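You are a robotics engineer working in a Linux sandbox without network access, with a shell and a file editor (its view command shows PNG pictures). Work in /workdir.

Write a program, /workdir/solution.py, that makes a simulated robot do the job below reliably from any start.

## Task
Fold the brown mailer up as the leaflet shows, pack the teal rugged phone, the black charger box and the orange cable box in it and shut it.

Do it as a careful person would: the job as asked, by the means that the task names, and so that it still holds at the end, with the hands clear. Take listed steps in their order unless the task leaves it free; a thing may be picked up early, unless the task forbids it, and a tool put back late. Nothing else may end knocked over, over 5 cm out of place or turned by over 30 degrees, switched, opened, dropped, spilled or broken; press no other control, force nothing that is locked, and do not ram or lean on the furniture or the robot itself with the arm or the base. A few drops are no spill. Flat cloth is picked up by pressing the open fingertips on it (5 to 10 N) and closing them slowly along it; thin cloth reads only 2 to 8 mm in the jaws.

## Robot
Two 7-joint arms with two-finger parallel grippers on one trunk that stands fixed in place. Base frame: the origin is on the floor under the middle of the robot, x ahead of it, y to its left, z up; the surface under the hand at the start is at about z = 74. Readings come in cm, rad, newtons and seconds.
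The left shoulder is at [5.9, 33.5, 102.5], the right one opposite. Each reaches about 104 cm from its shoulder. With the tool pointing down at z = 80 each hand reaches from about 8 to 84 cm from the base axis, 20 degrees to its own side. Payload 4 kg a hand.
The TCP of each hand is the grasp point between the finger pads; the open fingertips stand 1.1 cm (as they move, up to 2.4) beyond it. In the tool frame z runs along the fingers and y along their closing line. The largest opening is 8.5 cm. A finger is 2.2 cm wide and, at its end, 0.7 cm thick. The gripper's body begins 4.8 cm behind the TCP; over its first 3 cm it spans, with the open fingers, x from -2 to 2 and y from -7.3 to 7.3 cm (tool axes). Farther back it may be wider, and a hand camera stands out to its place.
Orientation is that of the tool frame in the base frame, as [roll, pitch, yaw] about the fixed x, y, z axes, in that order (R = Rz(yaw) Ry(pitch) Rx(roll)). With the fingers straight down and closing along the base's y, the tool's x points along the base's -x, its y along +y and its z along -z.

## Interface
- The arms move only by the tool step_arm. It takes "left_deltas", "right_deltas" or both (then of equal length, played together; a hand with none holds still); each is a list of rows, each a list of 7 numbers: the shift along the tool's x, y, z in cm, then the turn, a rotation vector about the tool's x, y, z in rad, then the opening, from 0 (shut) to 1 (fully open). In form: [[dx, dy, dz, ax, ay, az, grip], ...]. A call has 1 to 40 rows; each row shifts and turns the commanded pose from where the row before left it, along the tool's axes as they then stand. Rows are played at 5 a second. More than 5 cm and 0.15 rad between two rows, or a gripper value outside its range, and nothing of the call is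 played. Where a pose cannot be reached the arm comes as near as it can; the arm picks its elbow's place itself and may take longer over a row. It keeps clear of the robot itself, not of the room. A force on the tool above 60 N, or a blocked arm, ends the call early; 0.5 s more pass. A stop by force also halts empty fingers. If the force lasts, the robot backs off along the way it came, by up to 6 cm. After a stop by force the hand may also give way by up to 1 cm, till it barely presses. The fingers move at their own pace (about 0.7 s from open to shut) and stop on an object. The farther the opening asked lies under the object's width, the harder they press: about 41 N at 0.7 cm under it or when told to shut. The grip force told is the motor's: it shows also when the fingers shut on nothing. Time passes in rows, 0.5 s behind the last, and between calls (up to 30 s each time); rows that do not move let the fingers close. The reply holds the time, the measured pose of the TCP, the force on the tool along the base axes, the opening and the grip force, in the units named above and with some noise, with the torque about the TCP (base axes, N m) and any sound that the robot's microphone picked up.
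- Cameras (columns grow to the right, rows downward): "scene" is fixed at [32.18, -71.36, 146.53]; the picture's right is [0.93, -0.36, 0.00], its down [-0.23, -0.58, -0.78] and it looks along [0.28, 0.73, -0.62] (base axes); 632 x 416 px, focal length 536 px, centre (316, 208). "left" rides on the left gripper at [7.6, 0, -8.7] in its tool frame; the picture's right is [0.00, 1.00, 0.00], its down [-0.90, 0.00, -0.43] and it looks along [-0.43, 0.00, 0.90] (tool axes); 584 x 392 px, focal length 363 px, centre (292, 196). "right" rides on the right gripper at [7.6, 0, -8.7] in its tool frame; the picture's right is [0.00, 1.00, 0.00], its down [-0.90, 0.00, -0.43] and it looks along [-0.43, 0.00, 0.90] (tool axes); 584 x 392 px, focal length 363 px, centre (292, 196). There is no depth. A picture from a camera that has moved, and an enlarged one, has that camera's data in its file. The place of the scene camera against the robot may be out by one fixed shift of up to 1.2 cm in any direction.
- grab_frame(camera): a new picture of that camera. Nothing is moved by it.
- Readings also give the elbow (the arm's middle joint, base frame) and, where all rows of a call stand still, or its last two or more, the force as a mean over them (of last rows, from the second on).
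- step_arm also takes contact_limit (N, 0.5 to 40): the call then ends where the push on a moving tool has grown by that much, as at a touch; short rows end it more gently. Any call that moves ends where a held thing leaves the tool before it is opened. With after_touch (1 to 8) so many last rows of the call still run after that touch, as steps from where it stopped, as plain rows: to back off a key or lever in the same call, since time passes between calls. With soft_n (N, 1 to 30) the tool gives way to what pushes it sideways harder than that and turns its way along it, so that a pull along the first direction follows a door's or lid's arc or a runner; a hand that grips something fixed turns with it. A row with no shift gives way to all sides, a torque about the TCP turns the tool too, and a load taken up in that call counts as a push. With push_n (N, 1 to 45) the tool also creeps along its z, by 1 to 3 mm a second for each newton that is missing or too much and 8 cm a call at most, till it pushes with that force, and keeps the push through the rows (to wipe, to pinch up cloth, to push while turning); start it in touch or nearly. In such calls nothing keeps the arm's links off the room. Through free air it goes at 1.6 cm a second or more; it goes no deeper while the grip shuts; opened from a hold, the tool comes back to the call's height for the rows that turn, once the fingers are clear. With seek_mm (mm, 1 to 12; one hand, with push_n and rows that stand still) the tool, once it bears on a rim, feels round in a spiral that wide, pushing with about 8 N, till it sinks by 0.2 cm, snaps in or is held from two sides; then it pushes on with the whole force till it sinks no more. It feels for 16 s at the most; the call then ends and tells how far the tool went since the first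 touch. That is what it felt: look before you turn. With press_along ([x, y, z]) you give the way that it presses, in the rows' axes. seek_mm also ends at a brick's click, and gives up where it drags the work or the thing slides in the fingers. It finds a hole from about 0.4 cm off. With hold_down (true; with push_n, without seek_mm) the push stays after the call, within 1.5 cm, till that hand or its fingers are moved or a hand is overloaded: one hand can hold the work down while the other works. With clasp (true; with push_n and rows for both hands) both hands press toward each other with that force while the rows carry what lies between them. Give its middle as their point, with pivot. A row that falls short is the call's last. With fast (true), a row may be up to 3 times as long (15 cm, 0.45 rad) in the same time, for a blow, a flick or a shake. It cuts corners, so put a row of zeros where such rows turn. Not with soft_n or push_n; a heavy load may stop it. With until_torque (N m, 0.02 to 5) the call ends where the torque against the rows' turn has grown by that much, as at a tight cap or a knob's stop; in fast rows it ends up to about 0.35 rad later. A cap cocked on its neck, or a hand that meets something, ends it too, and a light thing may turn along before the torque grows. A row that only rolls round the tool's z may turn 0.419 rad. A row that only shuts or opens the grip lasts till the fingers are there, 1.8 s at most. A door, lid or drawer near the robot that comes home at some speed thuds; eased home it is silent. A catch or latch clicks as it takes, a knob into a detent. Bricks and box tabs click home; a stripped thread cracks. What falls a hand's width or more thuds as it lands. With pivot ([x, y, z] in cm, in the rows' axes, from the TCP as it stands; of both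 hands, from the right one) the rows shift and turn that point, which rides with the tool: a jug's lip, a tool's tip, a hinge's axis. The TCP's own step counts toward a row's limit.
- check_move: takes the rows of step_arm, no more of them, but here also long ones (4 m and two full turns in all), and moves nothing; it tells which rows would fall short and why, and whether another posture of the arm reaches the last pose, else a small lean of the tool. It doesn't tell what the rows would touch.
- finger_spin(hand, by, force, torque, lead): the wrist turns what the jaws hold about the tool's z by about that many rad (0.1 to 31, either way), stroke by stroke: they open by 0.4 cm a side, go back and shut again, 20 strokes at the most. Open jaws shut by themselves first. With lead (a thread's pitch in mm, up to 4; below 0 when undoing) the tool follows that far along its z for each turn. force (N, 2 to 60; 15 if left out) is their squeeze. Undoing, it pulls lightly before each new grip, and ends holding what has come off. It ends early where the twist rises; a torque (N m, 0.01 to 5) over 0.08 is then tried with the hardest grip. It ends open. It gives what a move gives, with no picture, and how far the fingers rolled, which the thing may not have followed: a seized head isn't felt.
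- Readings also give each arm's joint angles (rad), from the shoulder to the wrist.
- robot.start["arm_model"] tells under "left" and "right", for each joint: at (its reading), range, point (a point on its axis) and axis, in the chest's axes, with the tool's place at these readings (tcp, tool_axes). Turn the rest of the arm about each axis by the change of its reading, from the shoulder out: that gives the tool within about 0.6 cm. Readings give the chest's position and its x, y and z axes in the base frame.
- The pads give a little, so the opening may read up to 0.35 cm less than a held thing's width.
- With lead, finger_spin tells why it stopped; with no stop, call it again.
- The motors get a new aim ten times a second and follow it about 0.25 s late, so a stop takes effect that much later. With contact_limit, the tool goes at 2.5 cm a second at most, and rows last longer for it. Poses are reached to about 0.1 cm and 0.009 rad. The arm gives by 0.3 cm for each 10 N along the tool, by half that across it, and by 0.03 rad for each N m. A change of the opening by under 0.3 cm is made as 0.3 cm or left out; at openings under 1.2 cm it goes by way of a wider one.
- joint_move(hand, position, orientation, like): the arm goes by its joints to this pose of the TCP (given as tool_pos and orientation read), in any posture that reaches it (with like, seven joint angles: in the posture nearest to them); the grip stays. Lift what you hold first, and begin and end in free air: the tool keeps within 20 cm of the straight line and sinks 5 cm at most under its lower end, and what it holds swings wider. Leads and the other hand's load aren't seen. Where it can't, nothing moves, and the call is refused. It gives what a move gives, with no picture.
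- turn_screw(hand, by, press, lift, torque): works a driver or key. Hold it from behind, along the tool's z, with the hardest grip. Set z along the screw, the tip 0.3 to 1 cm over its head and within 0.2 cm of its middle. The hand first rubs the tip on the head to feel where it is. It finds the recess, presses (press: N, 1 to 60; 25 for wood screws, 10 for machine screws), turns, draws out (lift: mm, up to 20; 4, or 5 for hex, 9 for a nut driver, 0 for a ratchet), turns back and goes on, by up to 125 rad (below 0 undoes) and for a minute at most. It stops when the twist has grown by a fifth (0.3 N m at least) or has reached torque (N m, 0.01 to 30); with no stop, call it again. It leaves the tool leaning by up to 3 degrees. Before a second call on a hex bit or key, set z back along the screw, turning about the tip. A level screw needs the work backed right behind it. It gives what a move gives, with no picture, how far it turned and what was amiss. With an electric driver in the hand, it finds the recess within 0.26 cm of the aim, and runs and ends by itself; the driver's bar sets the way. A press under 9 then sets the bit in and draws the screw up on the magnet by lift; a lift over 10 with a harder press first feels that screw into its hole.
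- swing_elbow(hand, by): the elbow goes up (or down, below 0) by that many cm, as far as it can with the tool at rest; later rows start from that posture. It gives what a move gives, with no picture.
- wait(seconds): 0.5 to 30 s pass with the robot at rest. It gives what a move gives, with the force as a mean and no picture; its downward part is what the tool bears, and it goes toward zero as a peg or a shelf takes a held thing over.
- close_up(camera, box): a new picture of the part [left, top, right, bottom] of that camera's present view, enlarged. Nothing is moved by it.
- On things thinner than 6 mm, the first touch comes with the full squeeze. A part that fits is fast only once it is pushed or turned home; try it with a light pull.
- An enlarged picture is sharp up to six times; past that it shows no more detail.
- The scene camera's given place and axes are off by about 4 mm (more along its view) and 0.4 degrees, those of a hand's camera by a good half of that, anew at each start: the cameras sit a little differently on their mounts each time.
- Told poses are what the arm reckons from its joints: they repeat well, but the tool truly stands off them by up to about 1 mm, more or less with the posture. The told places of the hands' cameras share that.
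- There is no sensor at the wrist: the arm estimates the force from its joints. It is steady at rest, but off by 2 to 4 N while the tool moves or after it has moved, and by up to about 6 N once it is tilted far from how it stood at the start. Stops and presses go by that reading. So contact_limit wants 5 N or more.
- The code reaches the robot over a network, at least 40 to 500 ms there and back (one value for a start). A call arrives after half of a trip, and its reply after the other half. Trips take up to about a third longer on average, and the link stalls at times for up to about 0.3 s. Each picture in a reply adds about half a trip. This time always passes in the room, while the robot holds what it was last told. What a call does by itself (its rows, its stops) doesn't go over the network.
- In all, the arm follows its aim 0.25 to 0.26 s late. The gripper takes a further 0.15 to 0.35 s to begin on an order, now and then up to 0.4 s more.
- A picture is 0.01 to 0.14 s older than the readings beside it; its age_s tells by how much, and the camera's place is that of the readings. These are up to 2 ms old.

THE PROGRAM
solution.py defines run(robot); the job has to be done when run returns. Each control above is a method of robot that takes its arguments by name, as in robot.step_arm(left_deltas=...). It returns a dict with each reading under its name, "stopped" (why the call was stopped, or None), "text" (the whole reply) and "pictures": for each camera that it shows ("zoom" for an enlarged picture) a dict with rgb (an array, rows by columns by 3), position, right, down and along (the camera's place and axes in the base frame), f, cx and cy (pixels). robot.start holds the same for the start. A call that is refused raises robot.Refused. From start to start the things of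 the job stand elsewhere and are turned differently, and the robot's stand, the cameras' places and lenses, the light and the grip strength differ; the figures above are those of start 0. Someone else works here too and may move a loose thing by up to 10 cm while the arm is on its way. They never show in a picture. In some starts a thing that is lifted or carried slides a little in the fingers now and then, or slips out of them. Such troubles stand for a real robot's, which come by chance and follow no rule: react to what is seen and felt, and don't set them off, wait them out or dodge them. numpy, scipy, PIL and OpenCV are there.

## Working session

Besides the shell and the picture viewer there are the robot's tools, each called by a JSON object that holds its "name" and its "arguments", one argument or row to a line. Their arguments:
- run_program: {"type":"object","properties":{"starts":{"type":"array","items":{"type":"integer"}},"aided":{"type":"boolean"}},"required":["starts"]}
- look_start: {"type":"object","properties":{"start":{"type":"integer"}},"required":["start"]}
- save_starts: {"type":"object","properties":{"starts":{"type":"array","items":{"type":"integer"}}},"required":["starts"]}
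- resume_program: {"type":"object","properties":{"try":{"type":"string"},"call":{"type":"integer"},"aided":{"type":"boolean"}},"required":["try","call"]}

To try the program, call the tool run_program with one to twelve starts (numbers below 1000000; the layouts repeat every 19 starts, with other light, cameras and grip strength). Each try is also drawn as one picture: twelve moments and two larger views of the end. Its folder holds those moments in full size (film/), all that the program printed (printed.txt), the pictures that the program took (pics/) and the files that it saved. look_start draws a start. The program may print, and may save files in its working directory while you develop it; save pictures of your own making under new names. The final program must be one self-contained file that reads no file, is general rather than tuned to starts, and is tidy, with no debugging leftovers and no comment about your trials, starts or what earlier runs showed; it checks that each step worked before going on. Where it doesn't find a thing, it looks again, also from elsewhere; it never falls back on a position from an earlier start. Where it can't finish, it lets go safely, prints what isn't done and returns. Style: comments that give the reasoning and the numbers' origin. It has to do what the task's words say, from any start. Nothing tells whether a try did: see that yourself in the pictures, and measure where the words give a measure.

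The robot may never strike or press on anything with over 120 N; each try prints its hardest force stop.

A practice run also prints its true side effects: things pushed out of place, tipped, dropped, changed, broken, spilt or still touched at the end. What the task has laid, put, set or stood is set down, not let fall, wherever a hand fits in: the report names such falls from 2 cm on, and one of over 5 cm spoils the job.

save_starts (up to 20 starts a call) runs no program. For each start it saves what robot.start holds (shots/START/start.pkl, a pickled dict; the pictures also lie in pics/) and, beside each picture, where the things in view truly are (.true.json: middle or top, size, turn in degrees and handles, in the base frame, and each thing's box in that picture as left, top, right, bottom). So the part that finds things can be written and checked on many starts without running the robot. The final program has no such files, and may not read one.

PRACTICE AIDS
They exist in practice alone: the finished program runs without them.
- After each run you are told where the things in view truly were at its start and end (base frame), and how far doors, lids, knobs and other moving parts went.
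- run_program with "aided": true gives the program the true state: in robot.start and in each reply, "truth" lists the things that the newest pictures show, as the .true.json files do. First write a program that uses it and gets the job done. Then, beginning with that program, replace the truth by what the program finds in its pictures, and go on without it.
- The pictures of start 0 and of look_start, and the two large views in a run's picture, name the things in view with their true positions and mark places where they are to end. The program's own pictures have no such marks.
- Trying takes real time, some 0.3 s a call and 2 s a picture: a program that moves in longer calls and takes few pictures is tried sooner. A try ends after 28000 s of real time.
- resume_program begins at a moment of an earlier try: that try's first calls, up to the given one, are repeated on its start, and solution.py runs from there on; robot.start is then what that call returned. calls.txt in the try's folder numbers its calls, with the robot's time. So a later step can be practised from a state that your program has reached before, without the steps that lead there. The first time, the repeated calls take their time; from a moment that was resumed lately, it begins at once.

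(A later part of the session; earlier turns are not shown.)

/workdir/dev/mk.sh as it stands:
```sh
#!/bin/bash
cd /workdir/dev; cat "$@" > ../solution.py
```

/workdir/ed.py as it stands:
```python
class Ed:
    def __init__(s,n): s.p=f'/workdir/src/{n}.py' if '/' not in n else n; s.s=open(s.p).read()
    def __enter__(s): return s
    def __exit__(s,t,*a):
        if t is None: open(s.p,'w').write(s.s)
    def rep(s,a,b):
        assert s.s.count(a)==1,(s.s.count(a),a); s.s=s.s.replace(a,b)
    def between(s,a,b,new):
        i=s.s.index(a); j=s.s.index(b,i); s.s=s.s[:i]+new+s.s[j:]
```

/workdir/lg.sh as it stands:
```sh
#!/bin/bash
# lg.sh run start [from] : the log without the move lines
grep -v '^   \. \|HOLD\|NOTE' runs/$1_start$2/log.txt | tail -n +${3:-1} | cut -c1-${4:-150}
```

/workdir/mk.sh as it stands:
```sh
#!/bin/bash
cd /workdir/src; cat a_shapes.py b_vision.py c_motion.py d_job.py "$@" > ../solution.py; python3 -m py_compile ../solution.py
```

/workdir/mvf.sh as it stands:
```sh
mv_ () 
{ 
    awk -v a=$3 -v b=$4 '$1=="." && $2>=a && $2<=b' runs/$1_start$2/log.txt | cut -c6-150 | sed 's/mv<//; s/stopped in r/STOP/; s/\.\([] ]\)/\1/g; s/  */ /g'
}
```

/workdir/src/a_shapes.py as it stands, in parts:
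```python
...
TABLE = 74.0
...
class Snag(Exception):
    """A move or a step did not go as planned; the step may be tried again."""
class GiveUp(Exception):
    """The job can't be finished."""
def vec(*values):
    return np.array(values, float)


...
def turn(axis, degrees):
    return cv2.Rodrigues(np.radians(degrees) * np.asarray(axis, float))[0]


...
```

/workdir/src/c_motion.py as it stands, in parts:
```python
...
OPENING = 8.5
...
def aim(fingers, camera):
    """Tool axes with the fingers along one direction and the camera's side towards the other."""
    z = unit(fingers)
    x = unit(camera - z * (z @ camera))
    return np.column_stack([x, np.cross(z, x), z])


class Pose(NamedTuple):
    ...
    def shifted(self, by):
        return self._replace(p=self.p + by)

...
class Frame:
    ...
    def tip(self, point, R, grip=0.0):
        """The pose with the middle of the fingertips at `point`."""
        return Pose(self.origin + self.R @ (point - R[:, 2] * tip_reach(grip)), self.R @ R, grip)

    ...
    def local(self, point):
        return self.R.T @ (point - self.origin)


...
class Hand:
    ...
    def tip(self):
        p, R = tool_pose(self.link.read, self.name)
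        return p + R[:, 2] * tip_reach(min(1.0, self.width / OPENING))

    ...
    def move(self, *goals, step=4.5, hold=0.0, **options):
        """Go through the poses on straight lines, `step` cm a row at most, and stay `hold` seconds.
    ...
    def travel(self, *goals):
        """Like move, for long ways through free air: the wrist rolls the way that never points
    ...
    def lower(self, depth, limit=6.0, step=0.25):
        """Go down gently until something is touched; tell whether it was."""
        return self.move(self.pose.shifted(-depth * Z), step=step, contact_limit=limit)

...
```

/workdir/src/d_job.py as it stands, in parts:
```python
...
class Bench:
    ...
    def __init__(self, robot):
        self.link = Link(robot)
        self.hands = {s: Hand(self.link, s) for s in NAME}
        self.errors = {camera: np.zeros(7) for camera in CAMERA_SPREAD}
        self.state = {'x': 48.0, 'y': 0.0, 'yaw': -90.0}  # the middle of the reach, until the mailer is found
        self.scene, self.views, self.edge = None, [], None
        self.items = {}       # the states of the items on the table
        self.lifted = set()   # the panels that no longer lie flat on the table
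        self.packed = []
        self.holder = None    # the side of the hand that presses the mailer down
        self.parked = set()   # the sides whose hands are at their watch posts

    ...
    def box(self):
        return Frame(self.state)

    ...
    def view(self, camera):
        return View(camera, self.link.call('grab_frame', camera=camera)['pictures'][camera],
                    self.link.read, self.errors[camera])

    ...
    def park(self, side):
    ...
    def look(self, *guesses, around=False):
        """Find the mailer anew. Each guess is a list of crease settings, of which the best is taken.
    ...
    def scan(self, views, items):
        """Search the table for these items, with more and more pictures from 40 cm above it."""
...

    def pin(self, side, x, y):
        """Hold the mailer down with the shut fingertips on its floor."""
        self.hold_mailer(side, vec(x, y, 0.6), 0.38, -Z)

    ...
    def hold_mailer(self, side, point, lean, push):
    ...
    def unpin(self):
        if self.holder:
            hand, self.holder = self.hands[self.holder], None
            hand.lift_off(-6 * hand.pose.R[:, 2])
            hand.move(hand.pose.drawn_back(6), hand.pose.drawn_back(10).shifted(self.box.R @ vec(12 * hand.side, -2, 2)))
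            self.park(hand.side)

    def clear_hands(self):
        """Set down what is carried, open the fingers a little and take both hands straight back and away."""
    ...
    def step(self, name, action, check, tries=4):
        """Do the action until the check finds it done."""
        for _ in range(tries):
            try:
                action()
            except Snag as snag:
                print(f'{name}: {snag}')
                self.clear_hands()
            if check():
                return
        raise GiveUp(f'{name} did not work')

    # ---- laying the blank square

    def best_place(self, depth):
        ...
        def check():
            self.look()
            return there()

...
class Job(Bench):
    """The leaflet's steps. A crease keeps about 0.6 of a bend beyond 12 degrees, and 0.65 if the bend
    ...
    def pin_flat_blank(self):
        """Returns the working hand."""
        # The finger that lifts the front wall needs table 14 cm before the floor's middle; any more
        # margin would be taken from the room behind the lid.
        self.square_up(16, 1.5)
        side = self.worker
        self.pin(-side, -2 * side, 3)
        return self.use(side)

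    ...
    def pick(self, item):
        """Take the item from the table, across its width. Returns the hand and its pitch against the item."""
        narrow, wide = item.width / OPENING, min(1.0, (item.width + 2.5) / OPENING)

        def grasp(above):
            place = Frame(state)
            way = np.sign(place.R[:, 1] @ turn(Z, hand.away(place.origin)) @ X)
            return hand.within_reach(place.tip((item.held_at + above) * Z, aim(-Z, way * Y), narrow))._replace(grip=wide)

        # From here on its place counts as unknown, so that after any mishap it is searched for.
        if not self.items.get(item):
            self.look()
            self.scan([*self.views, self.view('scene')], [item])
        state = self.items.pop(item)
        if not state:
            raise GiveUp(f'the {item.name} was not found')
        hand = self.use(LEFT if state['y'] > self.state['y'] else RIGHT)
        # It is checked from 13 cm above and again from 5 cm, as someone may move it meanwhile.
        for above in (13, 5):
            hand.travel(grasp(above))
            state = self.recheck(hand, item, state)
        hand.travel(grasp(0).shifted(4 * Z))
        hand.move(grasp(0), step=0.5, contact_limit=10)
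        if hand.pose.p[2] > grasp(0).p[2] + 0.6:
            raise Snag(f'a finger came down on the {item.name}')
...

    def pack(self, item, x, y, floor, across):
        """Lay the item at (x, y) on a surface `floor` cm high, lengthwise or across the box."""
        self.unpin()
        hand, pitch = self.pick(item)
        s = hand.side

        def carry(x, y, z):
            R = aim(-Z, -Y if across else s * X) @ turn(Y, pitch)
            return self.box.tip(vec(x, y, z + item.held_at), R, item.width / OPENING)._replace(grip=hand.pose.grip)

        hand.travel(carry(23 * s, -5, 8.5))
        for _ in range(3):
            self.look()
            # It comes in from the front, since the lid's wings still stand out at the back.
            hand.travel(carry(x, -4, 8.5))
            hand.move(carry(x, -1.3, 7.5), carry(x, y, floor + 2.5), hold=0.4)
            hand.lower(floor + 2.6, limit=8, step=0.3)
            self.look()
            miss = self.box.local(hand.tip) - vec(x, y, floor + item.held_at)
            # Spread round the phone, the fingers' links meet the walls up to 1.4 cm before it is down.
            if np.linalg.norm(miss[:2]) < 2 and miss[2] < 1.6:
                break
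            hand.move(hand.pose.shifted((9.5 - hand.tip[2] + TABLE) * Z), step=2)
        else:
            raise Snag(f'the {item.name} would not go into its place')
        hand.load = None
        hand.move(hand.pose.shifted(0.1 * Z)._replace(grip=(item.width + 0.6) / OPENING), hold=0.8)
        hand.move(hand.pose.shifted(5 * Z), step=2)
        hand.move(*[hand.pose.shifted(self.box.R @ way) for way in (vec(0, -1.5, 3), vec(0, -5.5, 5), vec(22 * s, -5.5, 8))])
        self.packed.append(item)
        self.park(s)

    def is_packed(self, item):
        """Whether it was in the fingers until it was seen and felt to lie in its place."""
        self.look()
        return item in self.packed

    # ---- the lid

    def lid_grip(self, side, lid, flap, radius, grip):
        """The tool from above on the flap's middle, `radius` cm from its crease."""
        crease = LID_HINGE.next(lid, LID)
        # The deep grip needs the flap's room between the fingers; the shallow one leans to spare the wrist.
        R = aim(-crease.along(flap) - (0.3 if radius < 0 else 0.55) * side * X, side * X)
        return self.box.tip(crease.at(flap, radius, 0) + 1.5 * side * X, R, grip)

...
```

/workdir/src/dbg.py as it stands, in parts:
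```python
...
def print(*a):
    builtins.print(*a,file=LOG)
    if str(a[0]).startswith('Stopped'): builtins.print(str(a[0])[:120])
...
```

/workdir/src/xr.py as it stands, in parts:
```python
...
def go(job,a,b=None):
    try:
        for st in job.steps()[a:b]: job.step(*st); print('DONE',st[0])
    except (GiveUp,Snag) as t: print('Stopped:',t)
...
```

```bash
cd /workdir && . ./mvf.sh; mv_ 045 4 46 80; ./lg.sh 045 4; mv_ 037 16 1 400 | grep -B6 -A2 "pack.*STOP\|pick.*STOP" | head -50
```

```text
48 t97 hold_mailer L[-5.4 3 10.8] F[-2 1 -1] w0.00 
49 t98 hold_mailer L[-2 3 1.3] F[-1 -0 -0] w0.00 
50 t100 lower L[-2.1 3.1 0.6] F[-1 1 1] w0.00 STOP
51 t101 press<hold_down L[-2.1 3.1 0.6] F[-0 -2 26] w0.00 
54 t109 lift_edge L[-2.1 3.1 0.6] F[-2 -2 31] w0.00 R[ 3.1 -10.4 9.4] F[ 1 1 -2] w5.13 
55 t111 lift_edge L[-2.1 3.1 0.6] F[-2 -2 31] w0.00 R[ 3 -10.2 0.9] F[ 1 0 -0] w5.13 
56 t112 lower L[-2.1 3.1 0.6] F[-2 -2 31] w0.00 R[ 3 -10.2 0.4] F[ 2 -0 1] w5.16 STOP
57 t114 lift_edge L[-2.1 3.3 0.6] F[-2 -0 30] w0.00 R[ 3.1 -9.1 0.3] F[ 2 -15 3] w5.39 
58 t116 lift_edge L[-2.1 3.5 0.6] F[-1 2 29] w0.00 R[ 3.2 -7.7 3.8] F[ 5 -14 0] w5.37 
59 t118 lift_edge L[-2.1 3.5 0.6] F[-1 1 30] w0.00 R[ 3.1 -10.3 3.5] F[ 1 1 -2] w5.28 
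60 t126 fold_front_wall L[-2.1 3.5 0.6] F[-1 2 30] w0.00 R[7.6 0.9 2.5] F[-1 1 -1] w5.08 
61 t129 fold_front_wall L[-2.1 3.5 0.6] F[-1 2 30] w0.00 R[7.6 0.9 2.5] F[-2 1 -1] w5.08 
63 t132 fold_front_wall L[-2.1 3.5 0.6] F[-1 2 29] w0.00 R[19.4 5.5 20.2] F[-2 -2 -1] w5.08 
64 t140 jump<park L[-2.1 3.5 0.6] F[-1 2 30] w0.00 R[29 0.6 24.2] F[-1 -2 -2] w5.08 
65 t141 grip L[-2.1 3.5 0.6] F[-1 2 30] w0.00 R[29.5 0.6 25 ] F[-1 -1 -2] w8.47 
68 t150 lift_edge L[-2 2.9 0.6] F[-1 2 30] w0.00 R[ 2.9 -10.3 9.4] F[ 1 -0 -2] w5.08 
69 t158 fold_front_wall L[-2 2.9 0.6] F[-1 2 29] w0.00 R[7.4 0.6 3 ] F[ 1 -7 10] w5.28 
70 t161 fold_front_wall L[-2 2.9 0.6] F[-1 2 29] w0.00 R[7.4 0.7 3 ] F[ 1 -7 9] w5.25 
72 t165 fold_front_wall L[-2 2.9 0.6] F[-1 2 30] w0.00 R[19.2 5.6 20.2] F[ 0 -0 -0] w5.08 
73 t172 jump<park L[-2 2.9 0.6] F[-1 2 29] w0.00 R[29 -0.2 24.1] F[-0 -1 -2] w5.08 
74 t174 grip L[-2 2.9 0.6] F[-1 2 30] w0.00 R[29.5 -0.2 25 ] F[-1 -1 -2] w8.47 
77 t179 lift_edge L[-2 2.9 0.6] F[-1 2 30] w0.00 R[13 8.6 9.4] F[-0 -2 -3] w5.08 
78 t180 lift_edge L[-2 2.9 0.6] F[-1 2 29] w0.00 R[13 8.5 0.9] F[ 0 -1 -2] w5.08 
79 t182 lower L[-2 2.9 0.6] F[-1 2 29] w0.00 R[13 8.6 0.4] F[ 1 -0 -1] w5.13 STOP
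80 t183 lift_edge L[-2 2.9 0.6] F[-1 2 29] w0.00 R[12.2 8.6 0.3] F[11 -2 1] w5.37 
#53 t101 look (51.7 5.1 -91) err -0.1 -0.1 -0 q0.99
#67 t141 look (52.4 5.1 -90) err -0.0 0.0 0 front=22/12 lfe=-13/0 rfe=-13/0 q0.90
#76 t174 look (52.4 5.1 -89) err -0.0 0.0 -0 front=89/89 lfe=-13/-21 rfe=-13/-46 q0.90
DONE folding up the front wall
#100 t232 look (52.2 4.9 -88) err -0.1 -0.1 -0 back=85/85 lbe=-13/-12 rfe=-13/-21 rbe=5/4 q0.82
DONE folding up the back wall
185 t469 side_view L[-33.1 3.4 29.6] F[2 0 0] w0.00 
188 t476 pick L[-28.9 7.8 14.5] F[0 0 2] w8.28 
190 t478 pick L[-28.9 8 5.6] F[1 1 1] w8.28 
191 t481 pick L[-29 8.1 1.5] F[1 0 1] w8.28 
192 t483 grip L[-29 8.1 0.8] F[-0 1 2] w5.80 
193 t484 pick L[-29 8 9.3] F[ 0 -1 -1] w5.80 
194 t488 pack L[-24.3 -2.4 9 ] F[-1 0 -0] w4.81 STOP
195 t490 grip L[-24.3 -2.4 9.2] F[-2 0 -0] w5.89 
196 t492 clear_hands L[-24.3 -2.5 16.2] F[-1 -0 1] w5.89 
```

```bash
cd /workdir && cat > src/x3.py <<'E'

def main(job):
    Job.pin=lambda self,side,x,y: self.hold_mailer(side, vec(x, y, 0.6), 0.38, -Z-0.35*Y)
    go(job,0,1)
E
./mk.sh dbg.py xr.py x3.py
```

```text
(no output)
```

{"name": "resume_program", "arguments": {
  "try": "044_start4",
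  "call": 45,
  "aided": true
}}

```text
start 4: the program ran to its end; ended at 142 s after 22 calls; force stops 0; side effects: mailer is still touched; picture: runs/046_start4/film.png
truly, at the start (base frame, cm): brown mailer middle [49.2, -2.1, 74.1], turned -118.0 degrees; teal rugged phone middle [64.2, 30.6, 74.8], turned -146.0 degrees; brown mailer inside top [49.5, -2.3, 74.3], turned -118.0 degrees; black charger box middle [50.2, -24.9, 75.3], turned -96.0 degrees; orange cable box middle [62.3, -44.0, 74.9], turned -169.0 degrees; brown mailer left outer wall middle [55.2, 9.4, 74.1], turned to -0.0 degrees (shut 90.0, open 0.0); brown mailer left wall top middle [56.8, 12.5, 74.1], turned to -0.0 degrees (shut 90.0, open 0.0); brown mailer left front ear middle [46.9, 12.7, 74.1], turned to -0.0 degrees (shut 90.0, open 0.0); brown mailer left inner wall middle [58.4, 15.5, 74.1], turned to 0.0 degrees (shut 90.0, open 0.0); brown mailer left back ear middle [62.7, 4.4, 74.1], turned to 0.0 degrees (shut 90.0, open 0.0); brown mailer front wall middle [41.2, 2.1, 74.1], turned to 0.0 degrees (shut 90.0, open 0.0); brown mailer back wall middle [57.2, -6.4, 74.1], turned to -0.0 degrees (shut 90.0, open 0.0); brown mailer left lid wing middle [70.2, -0.7, 74.1], turned to 0.0 degrees (shut 90.0, open 0.0); brown mailer right lid wing middle [60.0, -20.3, 74.1], turned to 0.0 degrees (shut 90.0, open 0.0); brown mailer right back ear middle [51.4, -17.0, 74.1], turned to -0.0 degrees (shut 90.0, open 0.0); brown mailer right inner wall middle [39.9, -19.8, 74.1], turned to 0.0 degrees (shut 90.0, open 0.0)
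truly, at the end (base frame, cm): brown mailer middle [52.0, 5.2, 74.1], turned -91.0 degrees; teal rugged phone middle [64.2, 30.6, 74.8], turned -146.0 degrees; brown mailer inside top [52.4, 5.2, 74.3], turned -91.0 degrees; black charger box middle [51.3, -25.2, 75.3], turned -109.0 degrees; orange cable box middle [62.3, -44.0, 74.9], turned -169.0 degrees; brown mailer back wall middle [61.1, 5.1, 74.2], turned to 0.1 degrees (shut 90.0, open 0.0); brown mailer front wall middle [45.9, 5.2, 77.3], turned to 86.8 degrees (shut 90.0, open 0.0); brown mailer left outer wall middle [52.1, 18.2, 74.2], turned to 0.1 degrees (shut 90.0, open 0.0); brown mailer left back ear middle [61.0, 17.2, 74.2], turned to 0.1 degrees (shut 90.0, open 0.0); brown mailer left front ear middle [45.4, 17.3, 77.1], turned to -13.3 degrees (shut 90.0, open 0.0); brown mailer left wall top middle [52.2, 21.7, 74.2], turned to -0.1 degrees (shut 90.0, open 0.0); brown mailer lid middle [70.0, 5.0, 74.2], turned to -0.0 degrees (shut 90.0, open 0.0); brown mailer right outer wall middle [51.9, -7.8, 74.2], turned to 0.1 degrees (shut 90.0, open 0.0); brown mailer right back ear middle [60.8, -7.0, 74.2], turned to 0.2 degrees (shut 90.0, open 0.0); brown mailer left inner wall middle [52.2, 25.1, 74.2], turned to 0.1 degrees (shut 90.0, open 0.0); brown mailer left lid wing middle [70.1, 16.1, 74.2], turned to 0.0 degrees (shut 90.0, open 0.0)
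truly, parts that move: brown mailer left outer wall turns from 90 (shut) to 0 (open) degrees: -0 at the start, -0 to 0.3 on the way, 0.1 at the end; brown mailer left wall top turns from 90 (shut) to 0 (open) degrees: -0 at the start, -0.1 to -0 on the way, -0.1 at the end; brown mailer left front ear turns from 90 (shut) to 0 (open) degrees: -0 at the start, -29.9 to 0.5 on the way, -13.3 at the end; brown mailer left inner wall turns from 90 (shut) to 0 (open) degrees: 0 at the start, 0 to 0.1 on the way, 0.1 at the end; brown mailer left back ear turns from 90 (shut) to 0 (open) degrees: 0 at the start, 0 to 0.1 on the way, 0.1 at the end; brown mailer front wall turns from 90 (shut) to 0 (open) degrees: 0 at the start, 0 to 147.5 on the way, 86.8 at the end; brown mailer back wall turns from 90 (shut) to 0 (open) degrees: -0 at the start, -0 to 0.1 on the way, 0.1 at the end; brown mailer left lid wing turns from 90 (shut) to 0 (open) degrees: 0 at the start, 0 to 0 on the way, 0 at the end
```

```bash
cd /workdir && . ./mvf.sh; mv_ 046 4 46 80; ./lg.sh 046 4; grep HOLD runs/046_start4/log.txt
```

```text
48 t97 hold_mailer L[-5.4 3 10.7] F[-3 0 -2] w0.00 
49 t98 hold_mailer L[-2 3.1 1.3] F[-1 -0 0] w0.00 
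50 t100 lower L[-2 3 0.7] F[-1 0 1] w0.00 STOP
51 t101 press<hold_down L[-2 3 0.6] F[ 1 4 21] w0.00 
54 t109 lift_edge L[-2 3 0.6] F[ 0 5 30] w0.00 R[ 3 -10.3 9.3] F[ 1 0 -2] w5.13 
55 t110 lift_edge L[-2 3 0.6] F[ 0 5 31] w0.00 R[ 3 -10.2 0.9] F[ 2 0 -1] w5.13 
56 t112 lower L[-2 3 0.6] F[ 0 5 30] w0.00 R[ 3 -10.3 0.4] F[ 1 0 -1] w5.13 STOP
57 t114 lift_edge L[-2 3 0.6] F[ 0 6 29] w0.00 R[ 3 -9.3 0.3] F[ 4 -19 5] w5.57 
58 t116 lift_edge L[-2.1 3.1 0.6] F[-0 6 30] w0.00 R[ 3.1 -7.9 4 ] F[ 6 -17 2] w5.51 
59 t118 lift_edge L[-2.1 3.1 0.6] F[-0 6 31] w0.00 R[ 3 -10.3 3.5] F[ 0 1 -2] w5.16 
60 t126 fold_front_wall L[-2.1 3.1 0.6] F[-0 6 30] w0.00 R[7.3 0.8 3.2] F[ 2 -5 11] w5.31 
61 t129 fold_front_wall L[-2.1 3.1 0.6] F[-0 6 30] w0.00 R[7.3 0.8 3.2] F[ 1 -5 11] w5.31 
63 t133 fold_front_wall L[-2.1 3.1 0.6] F[-0 6 30] w0.00 R[19.2 5.6 20.2] F[-0 -1 -1] w5.16 
64 t140 jump<park L[-2.1 3.1 0.6] F[-0 6 31] w0.00 R[29 0.6 24.1] F[-1 -1 -2] w5.16 
65 t141 grip L[-2.1 3.1 0.6] F[-0 6 31] w0.00 R[29.4 0.7 25 ] F[-1 -1 -2] w8.53 
#53 t101 look (51.7 5.1 -91) err -0.1 -0.1 -0 q0.99
#67 t141 look (51.9 5.2 -90) err -0.1 -0.0 1 front=87/87 lfe=-13/-13 rfe=-13/-30 q0.99
DONE folding up the front wall
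   HOLD front=148 lfe=-30 rfe=-30
```

```bash
cd /workdir
python3 - <<'E'
from ed import Ed
with Ed('d_job') as e:
    e.rep('''    def pin(self, side, x, y):
        """Hold the mailer down with the shut fingertips on its floor."""
        self.hold_mailer(side, vec(x, y, 0.6), 0.38, -Z)''','''    def pin(self, side, x, y, push=-Z):
        """Hold the mailer down with the shut fingertips on its floor."""
        self.hold_mailer(side, vec(x, y, 0.6), 0.38, push)''')
    e.rep('''        self.pin(-side, -2 * side, 3)
''','''        # The arm is soft sideways, so it is braced against that lift beforehand, with 6 N or so.
        self.pin(-side, -2 * side, 3, -Z - 0.3 * Y)
''')
    e.rep('''        """Do the action until the check finds it done."""
        for _ in range(tries):
            try:
                action()
            except Snag as snag:
                print(f'{name}: {snag}')
                self.clear_hands()
            if check():
                return
''','''        """Do the action until the check finds it done."""
        def attempt(part):
            try:
                return part()
            except Snag as snag:
                print(f'{name}: {snag}')
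                self.clear_hands()

        for _ in range(tries):
            attempt(action)
            if attempt(check):
                return
''')
    e.rep('''        # From here on its place counts as unknown, so that after any mishap it is searched for.
        if not self.items.get(item):
            self.look()
            self.scan([*self.views, self.view('scene')], [item])
        state = self.items.pop(item)
        if not state:
            raise GiveUp(f'the {item.name} was not found')
''','''        # From here on its place counts as unknown, so that after any mishap it is searched for.
        state = self.items.pop(item)
''')
    e.between('''    def pack(self, item, x, y, floor, across):''','''    # ---- the lid''','''    def pack(self, item, x, y, floor, across):
        """Lay the item at (x, y) on a surface `floor` cm high, lengthwise or across the box."""
        self.unpin()
        if not self.items.get(item):
            self.look()
            self.scan([*self.views, self.view('scene')], [item])
        if not self.items[item]:
            if item not in self.brought:
                raise GiveUp(f'the {item.name} was not found')
            # It left the fingers over the box and is nowhere on the table, so it lies inside.
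            self.packed.add(item)
            return
        hand, pitch = self.pick(item)
        s = hand.side

        def carry(x, y, z):
            R = aim(-Z, -Y if across else s * X) @ turn(Y, pitch)
            return self.box.tip(vec(x, y, z + item.held_at), R, item.width / OPENING)._replace(grip=hand.pose.grip)

        hand.travel(carry(23 * s, -5, 8.5))
        # If its place is taken, the one opposite is free.
        for x in (x, x, -x):
            self.look()
            self.brought.add(item)
            # It comes in from the front, since the lid's wings still stand out at the back.
            hand.travel(carry(x, -4, 8.5))
            hand.move(carry(x, -1.3, 7.5), carry(x, y, floor + 2.5), hold=0.4)
            hand.lower(floor + 2.6, limit=8, step=0.3)
            self.look()
            miss = self.box.local(hand.tip) - vec(x, y, floor + item.held_at)
            # Spread round the phone, the fingers' links meet the walls up to 1.4 cm before it is down.
            if np.linalg.norm(miss[:2]) < 2 and miss[2] < 1.6:
                break
            hand.move(hand.pose.shifted((9.5 - hand.tip[2] + TABLE) * Z), step=2)
        else:
            raise Snag(f'the {item.name} would not go into its place')
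        hand.load = None
        self.packed.add(item)
        hand.move(hand.pose.shifted(0.1 * Z)._replace(grip=(item.width + 0.6) / OPENING), hold=0.8)
        hand.move(hand.pose.shifted(5 * Z), step=2)
        hand.move(*[hand.pose.shifted(self.box.R @ way) for way in (vec(0, -1.5, 3), vec(0, -5.5, 5), vec(22 * s, -5.5, 8))])
        self.park(s)

    def is_packed(self, item):
        """Whether it was in the fingers until it was seen and felt to lie in its place."""
        self.look()
        return item in self.packed

''')
    e.rep('''        self.packed = []
''','''        self.brought = set()  # the items that have been carried to the box
        self.packed = set()
''')
E
sed -n '/def pack/,/# ---- the lid/p' src/d_job.py | tail -12; ./mk.sh dbg.py; for k in 3 10; do python3 dry.py $k | cut -c1-150 & done; wait
```

```text
        self.packed.add(item)
        hand.move(hand.pose.shifted(0.1 * Z)._replace(grip=(item.width + 0.6) / OPENING), hold=0.8)
        hand.move(hand.pose.shifted(5 * Z), step=2)
        hand.move(*[hand.pose.shifted(self.box.R @ way) for way in (vec(0, -1.5, 3), vec(0, -5.5, 5), vec(22 * s, -5.5, 8))])
        self.park(s)

    def is_packed(self, item):
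        """Whether it was in the fingers until it was seen and felt to lie in its place."""
        self.look()
        return item in self.packed

    # ---- the lid
== 3
  call 54 ['fold_back_wall:424', 'attempt:229']: ['left j4 0.04 q[-0.9  1.7 -1.3  2.5  2.4  0.7  0.7] wrist [30. 36. 97.] box [36. -1. 74.]']
  call 55 ['fold_back_wall:424', 'attempt:229']: ['left j4 0.04 q[-0.9  1.7 -1.3  2.5  2.4  0.7  0.7] wrist [30. 36. 97.] box [36. -1. 74.]']
  call 56 ['fold_back_wall:426', 'attempt:229']: ['left j4 0.07 q[-1.   1.6 -1.2  2.2  1.1  0.4  0.7] wrist [39. 40. 94.] box [36. -1. 74.]']
  call 121 ['stand_side_flap:494', 'fold_side_wall:517']: ['hands 1.7']
  call 153 ['stand_side_flap:494', 'fold_side_wall:517']: ['hands 2.1']
  call 190 ['pick:573', 'pack:601']: ['right j4 0.07 q[-0.6  0.4 -0.8  2.5  0.7  0.6 -0.1] wrist [ 30. -32. 113.] box [45. -1. 74.]']
  call 192 ['pick:576', 'pack:601']: ['right j4 0.07 q[-0.3  0.6 -0.5  2.5  1.   0.5 -0.4] wrist [ 32. -31. 107.] box [45. -1. 74.]']
  call 193 ['pick:579', 'pack:601']: ['right j4 0.07 q[-0.3  0.6 -0.5  2.5  1.   0.5 -0.4] wrist [ 32. -31. 107.] box [45. -1. 74.]']
  call 194 ['pick:586', 'pack:601']: ['right j4 0.10 q[-0.6  0.3 -0.9  2.4  0.5  0.7  0.1] wrist [ 30. -31. 116.] box [45. -1. 74.]']
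  call 250 ['bend_flap:689', 'attempt:229']: ['left j4 0.06 q[ 0.6  0.6 -0.2  2.5 -0.2 -1.1 -1.7] wrist [ 26.  16. 106.] box [45. -1. 74.]']
== 10
  call 134 ['stand_side_flap:494', 'fold_side_wall:517']: ['hands 1.7']
  call 166 ['stand_side_flap:494', 'fold_side_wall:517']: ['hands 2.1']
  call 266 ['leave_lid:661', 'bend_flap:694']: ['jump 0.7']
```

{"name": "run_program", "arguments": {
  "starts": [19,20,23,24,25,26,27,29,30,31,33,35]
}}

```text
start 19: the program ran to its end; ended at 740 s after 362 calls; force stops 0; side effects: none; picture: runs/047_start19/film.png
truly, at the start (base frame, cm): brown mailer middle [48.4, 2.3, 74.1], turned -109.0 degrees; teal rugged phone middle [77.9, 25.4, 74.8], turned 133.0 degrees; brown mailer inside top [48.8, 2.2, 74.3], turned -109.0 degrees; black charger box middle [59.0, -28.4, 75.3], turned 136.0 degrees; orange cable box middle [76.9, -34.6, 74.9], turned 169.0 degrees; brown mailer left outer wall middle [52.7, 14.6, 74.1], turned to -0.0 degrees (shut 90.0, open 0.0); brown mailer left wall top middle [53.8, 17.9, 74.1], turned to -0.0 degrees (shut 90.0, open 0.0); brown mailer left inner wall middle [54.9, 21.1, 74.1], turned to 0.0 degrees (shut 90.0, open 0.0); brown mailer left back ear middle [60.8, 10.9, 74.1], turned to 0.0 degrees (shut 90.0, open 0.0); brown mailer left front ear middle [43.9, 16.7, 74.1], turned to -0.0 degrees (shut 90.0, open 0.0); brown mailer right lid wing middle [61.8, -14.0, 74.1], turned to 0.0 degrees (shut 90.0, open 0.0); brown mailer right back ear middle [52.9, -12.0, 74.1], turned to -0.0 degrees (shut 90.0, open 0.0); brown mailer right inner wall middle [41.9, -16.5, 74.1], turned to 0.0 degrees (shut 90.0, open 0.0); brown mailer right wall top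 middle [43.0, -13.3, 74.1], turned to 0.0 degrees (shut 90.0, open 0.0); brown mailer back wall middle [57.0, -0.6, 74.1], turned to -0.0 degrees (shut 90.0, open 0.0); brown mailer front wall middle [39.9, 5.3, 74.1], turned to 0.0 degrees (shut 90.0, open 0.0)
truly, at the end (base frame, cm): brown mailer right wall top middle [51.7, -8.2, 80.4], turned to 92.3 degrees (shut 90.0, open 0.0); brown mailer left wall top middle [52.5, 10.8, 80.4], turned to 92.4 degrees (shut 90.0, open 0.0); blue narrow plug middle [53.2, 45.3, 74.4], turned -90.0 degrees; brown mailer right outer wall middle [51.7, -8.5, 77.3], turned to 89.6 degrees (shut 90.0, open 0.0); brown mailer left outer wall middle [52.5, 11.2, 77.3], turned to 89.6 degrees (shut 90.0, open 0.0); brown mailer right lid wing middle [51.8, -7.4, 77.9], turned to 89.6 degrees (shut 90.0, open 0.0); brown mailer right inner wall middle [51.7, -7.8, 77.3], turned to 87.0 degrees (shut 90.0, open 0.0); brown mailer left lid wing middle [52.6, 10.0, 77.9], turned to 89.0 degrees (shut 90.0, open 0.0); brown mailer left inner wall middle [52.5, 10.5, 77.3], turned to 87.0 degrees (shut 90.0, open 0.0); blue usb cable middle [45.1, 47.5, 74.2]; blue wide plug middle [53.2, 49.7, 74.4], turned -90.0 degrees; black cased phone middle [72.6, 47.5, 79.7], turned -90.0 degrees; yellow narrow plug middle [53.2, 55.1, 74.4], turned -90.0 degrees; brown mailer lid middle [52.2, 1.3, 80.2], turned to 91.5 degrees (shut 90.0, open 0.0); yellow usb cable middle [45.1, 57.3, 74.2]; brown mailer back wall middle [57.9, 1.1, 77.3], turned to 90.8 degrees (shut 90.0, open 0.0)
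truly, parts that move: brown mailer left outer wall turns from 90 (shut) to 0 (open) degrees: -0 at the start, -0.1 to 90.4 on the way, 89.6 at the end; brown mailer left wall top turns from 90 (shut) to 0 (open) degrees: -0 at the start, -0.1 to 98.2 on the way, 92.4 at the end; brown mailer left inner wall turns from 90 (shut) to 0 (open) degrees: 0 at the start, 0 to 110.7 on the way, 87 at the end; brown mailer left back ear turns from 90 (shut) to 0 (open) degrees: 0 at the start, -25.8 to 155.8 on the way, 89.5 at the end; brown mailer left front ear turns from 90 (shut) to 0 (open) degrees: -0 at the start, -27.9 to 164.8 on the way, 89.5 at the end; brown mailer right lid wing turns from 90 (shut) to 0 (open) degrees: 0 at the start, 0 to 155.7 on the way, 89.6 at the end; brown mailer right back ear turns from 90 (shut) to 0 (open) degrees: -0 at the start, -28.3 to 153.5 on the way, 89.5 at the end; brown mailer right inner wall turns from 90 (shut) to 0 (open) degrees: 0 at the start, 0 to 107.8 on the way, 87 at the end

start 20: the program ran to its end; ended at 728 s after 348 calls; force stops 0; side effects: none; picture: runs/047_start20/film.png
truly, at the start (base frame, cm): brown mailer middle [49.4, -5.8, 74.1], turned -114.0 degrees; teal rugged phone middle [68.6, 33.0, 74.8], turned -16.0 degrees; brown mailer inside top [49.7, -6.0, 74.3], turned -114.0 degrees; black charger box middle [59.5, -36.5, 75.3], turned 8.0 degrees; orange cable box middle [70.3, -32.5, 74.9], turned 138.0 degrees; brown mailer left front ear middle [46.1, 8.9, 74.1], turned to -0.0 degrees (shut 90.0, open 0.0); brown mailer left wall top middle [56.0, 9.3, 74.1], turned to 0.0 degrees (shut 90.0, open 0.0); brown mailer left outer wall middle [54.6, 6.1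, 74.1], turned to -0.0 degrees (shut 90.0, open 0.0); brown mailer left inner wall middle [57.3, 12.5, 74.1], turned to 0.0 degrees (shut 90.0, open 0.0); brown mailer right inner wall middle [41.4, -24.0, 74.1], turned to 0.0 degrees (shut 90.0, open 0.0); brown mailer right wall top middle [42.8, -20.9, 74.1], turned to 0.0 degrees (shut 90.0, open 0.0); brown mailer front wall middle [41.1, -2.2, 74.1], turned to 0.0 degrees (shut 90.0, open 0.0); brown mailer right outer wall middle [44.2, -17.7, 74.1], turned to -0.0 degrees (shut 90.0, open 0.0); brown mailer right back ear middle [52.7, -20.5, 74.1], turned to 0.0 degrees (shut 90.0, open 0.0); brown mailer left back ear middle [62.4, 1.7, 74.1], turned to 0.0 degrees (shut 90.0, open 0.0); brown mailer right lid wing middle [61.5, -23.1, 74.1], turned to 0.0 degrees (shut 90.0, open 0.0)
truly, at the end (base frame, cm): brown mailer right wall top middle [53.4, -9.5, 80.4], turned to 90.5 degrees (shut 90.0, open 0.0); brown mailer left wall top middle [52.0, 9.5, 80.4], turned to 92.2 degrees (shut 90.0, open 0.0); brown mailer right outer wall middle [53.4, -9.8, 77.3], turned to 89.6 degrees (shut 90.0, open 0.0); brown mailer left outer wall middle [52.0, 9.8, 77.3], turned to 89.6 degrees (shut 90.0, open 0.0); brown mailer right lid wing middle [53.4, -8.7, 77.9], turned to 89.5 degrees (shut 90.0, open 0.0); brown mailer right inner wall middle [53.3, -9.1, 77.3], turned to 88.9 degrees (shut 90.0, open 0.0); brown mailer left lid wing middle [52.2, 8.7, 77.9], turned to 89.0 degrees (shut 90.0, open 0.0); brown mailer left inner wall middle [52.0, 9.1, 77.3], turned to 87.2 degrees (shut 90.0, open 0.0); blue narrow plug middle [53.2, 50.3, 74.4], turned -90.0 degrees; blue usb cable middle [45.1, 52.5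, 74.2]; powerbank middle [57.0, -57.0, 75.5], turned -90.0 degrees; blue wide plug middle [53.2, 54.7, 74.4], turned -90.0 degrees; powerbank lid middle [46.0, -55.0, 75.2], turned -87.0 degrees; brown mailer lid middle [52.7, 0.0, 80.2], turned to 91.5 degrees (shut 90.0, open 0.0); black cased phone middle [72.6, 52.5, 79.7], turned -90.0 degrees; brown mailer front wall middle [46.8, -0.4, 77.3], turned to 89.3 degrees (shut 90.0, open 0.0)
truly, parts that move: brown mailer left front ear turns from 90 (shut) to 0 (open) degrees: -0 at the start, -27.9 to 159.6 on the way, 89.5 at the end; brown mailer left wall top turns from 90 (shut) to 0 (open) degrees: 0 at the start, -0.2 to 98 on the way, 92.2 at the end; brown mailer left outer wall turns from 90 (shut) to 0 (open) degrees: -0 at the start, -0.1 to 90.4 on the way, 89.6 at the end; brown mailer left inner wall turns from 90 (shut) to 0 (open) degrees: 0 at the start, 0 to 110 on the way, 87.2 at the end; brown mailer right inner wall turns from 90 (shut) to 0 (open) degrees: 0 at the start, 0 to 108.2 on the way, 88.9 at the end; brown mailer right wall top turns from 90 (shut) to 0 (open) degrees: 0 at the start, -0.2 to 98.7 on the way, 90.5 at the end; brown mailer front wall turns from 90 (shut) to 0 (open) degrees: 0 at the start, 0 to 147 on the way, 89.3 at the end; brown mailer right outer wall turns from 90 (shut) to 0 (open) degrees: -0 at the start, -0 to 90.4 on the way, 89.6 at the end

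start 23: the program ran to its end; ended at 721 s after 374 calls; force stops 1, the hardest at 60 N; side effects: none; picture: runs/047_start23/film.png
truly, at the start (base frame, cm): brown mailer middle [49.2, -2.1, 74.1], turned -118.0 degrees; teal rugged phone middle [64.2, 30.6, 74.8], turned -146.0 degrees; brown mailer inside top [49.5, -2.3, 74.3], turned -118.0 degrees; black charger box middle [50.2, -24.9, 75.3], turned -96.0 degrees; orange cable box middle [62.3, -44.0, 74.9], turned -169.0 degrees; brown mailer left wall top middle [56.8, 12.5, 74.1], turned to -0.0 degrees (shut 90.0, open 0.0); brown mailer left front ear middle [46.9, 12.7, 74.1], turned to -0.0 degrees (shut 90.0, open 0.0); brown mailer left inner wall middle [58.4, 15.5, 74.1], turned to 0.0 degrees (shut 90.0, open 0.0); brown mailer left outer wall middle [55.2, 9.4, 74.1], turned to -0.0 degrees (shut 90.0, open 0.0); brown mailer left back ear middle [62.7, 4.4, 74.1], turned to 0.0 degrees (shut 90.0, open 0.0); brown mailer front wall middle [41.2, 2.1, 74.1], turned to 0.0 degrees (shut 90.0, open 0.0); brown mailer right lid wing middle [60.0, -20.3, 74.1], turned to 0.0 degrees (shut 90.0, open 0.0); brown mailer right back ear middle [51.4, -17.0, 74.1], turned to -0.0 degrees (shut 90.0, open 0.0); brown mailer back wall middle [57.2, -6.4, 74.1], turned to -0.0 degrees (shut 90.0, open 0.0); brown mailer right inner wall middle [39.9, -19.8, 74.1], turned to 0.0 degrees (shut 90.0, open 0.0); brown mailer left lid wing middle [70.2, -0.7, 74.1], turned to 0.0 degrees (shut 90.0, open 0.0)
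truly, at the end (base frame, cm): blue narrow plug middle [53.2, 45.3, 74.4], turned -90.0 degrees; brown mailer right wall top middle [53.7, -4.4, 80.4], turned to 91.8 degrees (shut 90.0, open 0.0); brown mailer left wall top middle [52.7, 14.6, 80.4], turned to 92.3 degrees (shut 90.0, open 0.0); blue wide plug middle [53.2, 49.7, 74.4], turned -90.0 degrees; blue usb cable middle [45.1, 47.5, 74.2]; brown mailer right outer wall middle [53.7, -4.8, 77.3], turned to 89.6 degrees (shut 90.0, open 0.0); brown mailer left outer wall middle [52.7, 14.9, 77.3], turned to 89.6 degrees (shut 90.0, open 0.0); brown mailer right lid wing middle [53.7, -3.6, 77.9], turned to 89.0 degrees (shut 90.0, open 0.0); brown mailer right inner wall middle [53.6, -4.0, 77.3], turned to 87.6 degrees (shut 90.0, open 0.0); brown mailer left lid wing middle [52.8, 13.8, 77.9], turned to 89.1 degrees (shut 90.0, open 0.0); black cased phone middle [72.6, 47.5, 79.7], turned -90.0 degrees; brown mailer left inner wall middle [52.7, 14.2, 77.3], turned to 87.0 degrees (shut 90.0, open 0.0); yellow narrow plug middle [53.2, 55.1, 74.4], turned -90.0 degrees; yellow usb cable middle [45.1, 57.3, 74.2]; yellow wide plug middle [53.2, 59.5, 74.4], turned -90.0 degrees; white cased phone middle [72.6, 56.5, 79.7], turned -90.0 degrees
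truly, parts that move: brown mailer left wall top turns from 90 (shut) to 0 (open) degrees: -0 at the start, -0.2 to 98 on the way, 92.3 at the end; brown mailer left front ear turns from 90 (shut) to 0 (open) degrees: -0 at the start, -26.8 to 161.3 on the way, 89.5 at the end; brown mailer left inner wall turns from 90 (shut) to 0 (open) degrees: 0 at the start, 0 to 101.2 on the way, 87 at the end; brown mailer left outer wall turns from 90 (shut) to 0 (open) degrees: -0 at the start, -0.1 to 90.4 on the way, 89.6 at the end; brown mailer left back ear turns from 90 (shut) to 0 (open) degrees: 0 at the start, -27.8 to 156.7 on the way, 89.5 at the end; brown mailer front wall turns from 90 (shut) to 0 (open) degrees: 0 at the start, 0 to 146.1 on the way, 89.3 at the end; brown mailer right lid wing turns from 90 (shut) to 0 (open) degrees: 0 at the start, 0 to 154.9 on the way, 89 at the end; brown mailer right back ear turns from 90 (shut) to 0 (open) degrees: -0 at the start, -29.3 to 152.2 on the way, 89.5 at the end

start 24: the program ran to its end; ended at 684 s after 348 calls; force stops 0; side effects: none; picture: runs/047_start24/film.png
truly, at the start (base frame, cm): brown mailer middle [56.8, -4.0, 74.1], turned -19.0 degrees; teal rugged phone middle [71.0, 39.4, 74.8], turned -7.0 degrees; brown mailer inside top [56.9, -3.6, 74.3], turned -19.0 degrees; black charger box middle [43.0, -28.7, 75.3], turned -146.0 degrees; orange cable box middle [68.9, -30.6, 74.9], turned 180.0 degrees; brown mailer left lid wing middle [52.1, 16.6, 74.1], turned to 0.0 degrees (shut 90.0, open 0.0); brown mailer left back ear middle [48.1, 8.3, 74.1], turned to 0.0 degrees (shut 90.0, open 0.0); brown mailer lid middle [62.5, 13.0, 74.1], turned to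 -0.0 degrees (shut 90.0, open 0.0); brown mailer back wall middle [59.7, 4.6, 74.1], turned to -0.0 degrees (shut 90.0, open 0.0); brown mailer tuck flap middle [65.2, 21.1, 74.1], turned to -0.0 degrees (shut 90.0, open 0.0); brown mailer left outer wall middle [44.5, 0.2, 74.1], turned to -0.0 degrees (shut 90.0, open 0.0); brown mailer left wall top middle [41.1, 1.3, 74.1], turned to 0.0 degrees (shut 90.0, open 0.0); brown mailer left inner wall middle [37.9, 2.4, 74.1], turned to 0.0 degrees (shut 90.0, open 0.0); brown mailer right lid wing middle [73.0, 9.5, 74.1], turned to 0.0 degrees (shut 90.0, open 0.0); brown mailer right back ear middle [71.1, 0.6, 74.1], turned to -0.0 degrees (shut 90.0, open 0.0); brown mailer left front ear middle [42.4, -8.6, 74.1], turned to -0.0 degrees (shut 90.0, open 0.0)
truly, at the end (base frame, cm): brown mailer right wall top middle [54.0, -9.5, 80.4], turned to 90.8 degrees (shut 90.0, open 0.0); brown mailer left wall top middle [53.1, 9.5, 80.4], turned to 92.4 degrees (shut 90.0, open 0.0); brown mailer right outer wall middle [54.0, -9.8, 77.3], turned to 89.6 degrees (shut 90.0, open 0.0); brown mailer left outer wall middle [53.1, 9.9, 77.3], turned to 89.6 degrees (shut 90.0, open 0.0); brown mailer right lid wing middle [54.1, -8.7, 77.9], turned to 89.0 degrees (shut 90.0, open 0.0); brown mailer left lid wing middle [53.2, 8.8, 77.9], turned to 89.0 degrees (shut 90.0, open 0.0); brown mailer right inner wall middle [54.0, -9.1, 77.3], turned to 88.6 degrees (shut 90.0, open 0.0); brown mailer left inner wall middle [53.1, 9.1, 77.3], turned to 87.0 degrees (shut 90.0, open 0.0); blue narrow plug middle [53.2, 50.3, 74.4], turned -90.0 degrees; powerbank middle [57.0, -57.0, 75.5], turned -90.0 degrees; blue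 usb cable middle [45.1, 52.5, 74.2]; blue wide plug middle [53.2, 54.7, 74.4], turned -90.0 degrees; powerbank lid middle [46.0, -55.0, 75.2], turned -87.0 degrees; black cased phone middle [72.6, 52.5, 79.7], turned -90.0 degrees; brown mailer lid middle [53.6, 0.0, 80.2], turned to 91.5 degrees (shut 90.0, open 0.0); cell clamp middle [57.0, -58.7, 75.5], turned -90.0 degrees
truly, parts that move: brown mailer left lid wing turns from 90 (shut) to 0 (open) degrees: 0 at the start, -1.3 to 154.4 on the way, 89 at the end; brown mailer left back ear turns from 90 (shut) to 0 (open) degrees: 0 at the start, -27.8 to 154.3 on the way, 89.5 at the end; brown mailer lid turns from 90 (shut) to 0 (open) degrees: -0 at the start, -5.1 to 91.5 on the way, 91.5 at the end; brown mailer back wall turns from 90 (shut) to 0 (open) degrees: -0 at the start, -0 to 148.1 on the way, 90.8 at the end; brown mailer tuck flap turns from 90 (shut) to 0 (open) degrees: -0 at the start, -1.3 to 107.9 on the way, 88.1 at the end; brown mailer left outer wall turns from 90 (shut) to 0 (open) degrees: -0 at the start, -0.1 to 90.4 on the way, 89.6 at the end; brown mailer left wall top turns from 90 (shut) to 0 (open) degrees: 0 at the start, -0.3 to 97.7 on the way, 92.4 at the end; brown mailer left inner wall turns from 90 (shut) to 0 (open) degrees: 0 at the start, 0 to 106.6 on the way, 87 at the end

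start 25: the program ran to its end; ended at 748 s after 349 calls; force stops 0; side effects: none; picture: runs/047_start25/film.png
truly, at the start (base frame, cm): brown mailer middle [33.1, -10.2, 74.1], turned -89.0 degrees; teal rugged phone middle [54.7, 18.3, 74.8], turned -168.0 degrees; brown mailer inside top [33.5, -10.2, 74.3], turned -89.0 degrees; black charger box middle [46.8, -47.7, 75.3], turned 167.0 degrees; orange cable box middle [59.0, -35.0, 74.9], turned 147.0 degrees; brown mailer left back ear middle [41.8, 2.1, 74.1], turned to 0.0 degrees (shut 90.0, open 0.0); brown mailer left lid wing middle [50.9, 1.2, 74.1], turned to 0.0 degrees (shut 90.0, open 0.0); brown mailer right inner wall middle [33.5, -30.1, 74.1], turned to 0.0 degrees (shut 90.0, open 0.0); brown mailer left wall top middle [32.8, 6.3, 74.1], turned to 0.0 degrees (shut 90.0, open 0.0); brown mailer left inner wall middle [32.7, 9.7, 74.1], turned to 0.0 degrees (shut 90.0, open 0.0); brown mailer left outer wall middle [32.9, 2.8, 74.1], turned to -0.0 degrees (shut 90.0, open 0.0); brown mailer right back ear middle [42.2, -22.1, 74.1], turned to -0.0 degrees (shut 90.0, open 0.0); brown mailer right wall top middle [33.4, -26.7, 74.1], turned to 0.0 degrees (shut 90.0, open 0.0); brown mailer right lid wing middle [51.3, -20.9, 74.1], turned to 0.0 degrees (shut 90.0, open 0.0); powerbank middle [42.0, -67.0, 75.5], turned -90.0 degrees; brown mailer back wall middle [42.2, -10.0, 74.1], turned to -0.0 degrees (shut 90.0, open 0.0)
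truly, at the end (base frame, cm): black cased phone middle [57.6, 42.5, 79.7], turned -90.0 degrees; brown mailer left wall top middle [46.0, 6.4, 80.4], turned to 91.8 degrees (shut 90.0, open 0.0); brown mailer right wall top middle [46.4, -12.7, 80.4], turned to 90.9 degrees (shut 90.0, open 0.0); blue narrow plug middle [38.2, 40.3, 74.4], turned -90.0 degrees; brown mailer left outer wall middle [46.0, 6.7, 77.3], turned to 89.6 degrees (shut 90.0, open 0.0); brown mailer right outer wall middle [46.4, -13.0, 77.3], turned to 89.6 degrees (shut 90.0, open 0.0); brown mailer left lid wing middle [46.2, 5.6, 77.9], turned to 89.0 degrees (shut 90.0, open 0.0); brown mailer left inner wall middle [46.1, 6.0, 77.3], turned to 87.6 degrees (shut 90.0, open 0.0); brown mailer right lid wing middle [46.5, -11.9, 77.9], turned to 89.4 degrees (shut 90.0, open 0.0); brown mailer right inner wall middle [46.4, -12.3, 77.3], turned to 88.4 degrees (shut 90.0, open 0.0); blue wide plug middle [38.2, 44.7, 74.4], turned -90.0 degrees; white cased phone middle [57.6, 51.5, 79.7], turned -90.0 degrees; blue usb cable middle [30.1, 42.5, 74.2]; yellow narrow plug middle [38.2, 50.1, 74.4], turned -90.0 degrees; brown mailer lid middle [46.3, -3.1, 80.2], turned to 91.5 degrees (shut 90.0, open 0.0); brown mailer back wall middle [52.1, -3.0, 77.3], turned to 90.8 degrees (shut 90.0, open 0.0)
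truly, parts that move: brown mailer left back ear turns from 90 (shut) to 0 (open) degrees: 0 at the start, -29 to 157.8 on the way, 89.5 at the end; brown mailer left lid wing turns from 90 (shut) to 0 (open) degrees: 0 at the start, 0 to 154.6 on the way, 89 at the end; brown mailer right inner wall turns from 90 (shut) to 0 (open) degrees: 0 at the start, -0.1 to 104.8 on the way, 88.4 at the end; brown mailer left wall top turns from 90 (shut) to 0 (open) degrees: 0 at the start, -0.4 to 98.6 on the way, 91.8 at the end; brown mailer left inner wall turns from 90 (shut) to 0 (open) degrees: 0 at the start, 0 to 108.4 on the way, 87.6 at the end; brown mailer left outer wall turns from 90 (shut) to 0 (open) degrees: -0 at the start, -0.1 to 90.4 on the way, 89.6 at the end; brown mailer right back ear turns from 90 (shut) to 0 (open) degrees: -0 at the start, -25.8 to 155.4 on the way, 89.5 at the end; brown mailer right wall top turns from 90 (shut) to 0 (open) degrees: 0 at the start, -0.8 to 98.7 on the way, 90.9 at the end

start 26: the program ran to its end; ended at 761 s after 415 calls; force stops 0; side effects: none; picture: runs/047_start26/film.png
truly, at the start (base frame, cm): brown mailer middle [42.7, -8.1, 74.1], turned -71.0 degrees; teal rugged phone middle [41.2, 28.7, 74.8], turned 176.0 degrees; brown mailer inside top [43.1, -7.9, 74.3], turned -71.0 degrees; black charger box middle [45.3, -39.8, 75.3], turned -149.0 degrees; orange cable box middle [69.4, -39.6, 74.9], turned 149.0 degrees; brown mailer right inner wall middle [49.2, -26.9, 74.1], turned to 0.0 degrees (shut 90.0, open 0.0); brown mailer right wall top middle [48.0, -23.7, 74.1], turned to 0.0 degrees (shut 90.0, open 0.0); brown mailer right outer wall middle [46.9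, -20.4, 74.1], turned to -0.0 degrees (shut 90.0, open 0.0); brown mailer right front ear middle [38.2, -22.4, 74.1], turned to -0.0 degrees (shut 90.0, open 0.0); brown mailer right back ear middle [55.1, -16.6, 74.1], turned to -0.0 degrees (shut 90.0, open 0.0); brown mailer left lid wing middle [56.1, 8.2, 74.1], turned to 0.0 degrees (shut 90.0, open 0.0); brown mailer left back ear middle [47.2, 6.3, 74.1], turned to 0.0 degrees (shut 90.0, open 0.0); brown mailer lid middle [59.7, -2.2, 74.1], turned to -0.0 degrees (shut 90.0, open 0.0); brown mailer back wall middle [51.3, -5.1, 74.1], turned to -0.0 degrees (shut 90.0, open 0.0); brown mailer right lid wing middle [63.3, -12.7, 74.1], turned to 0.0 degrees (shut 90.0, open 0.0); brown mailer tuck flap middle [67.7, 0.5, 74.1], turned to 0.0 degrees (shut 90.0, open 0.0)
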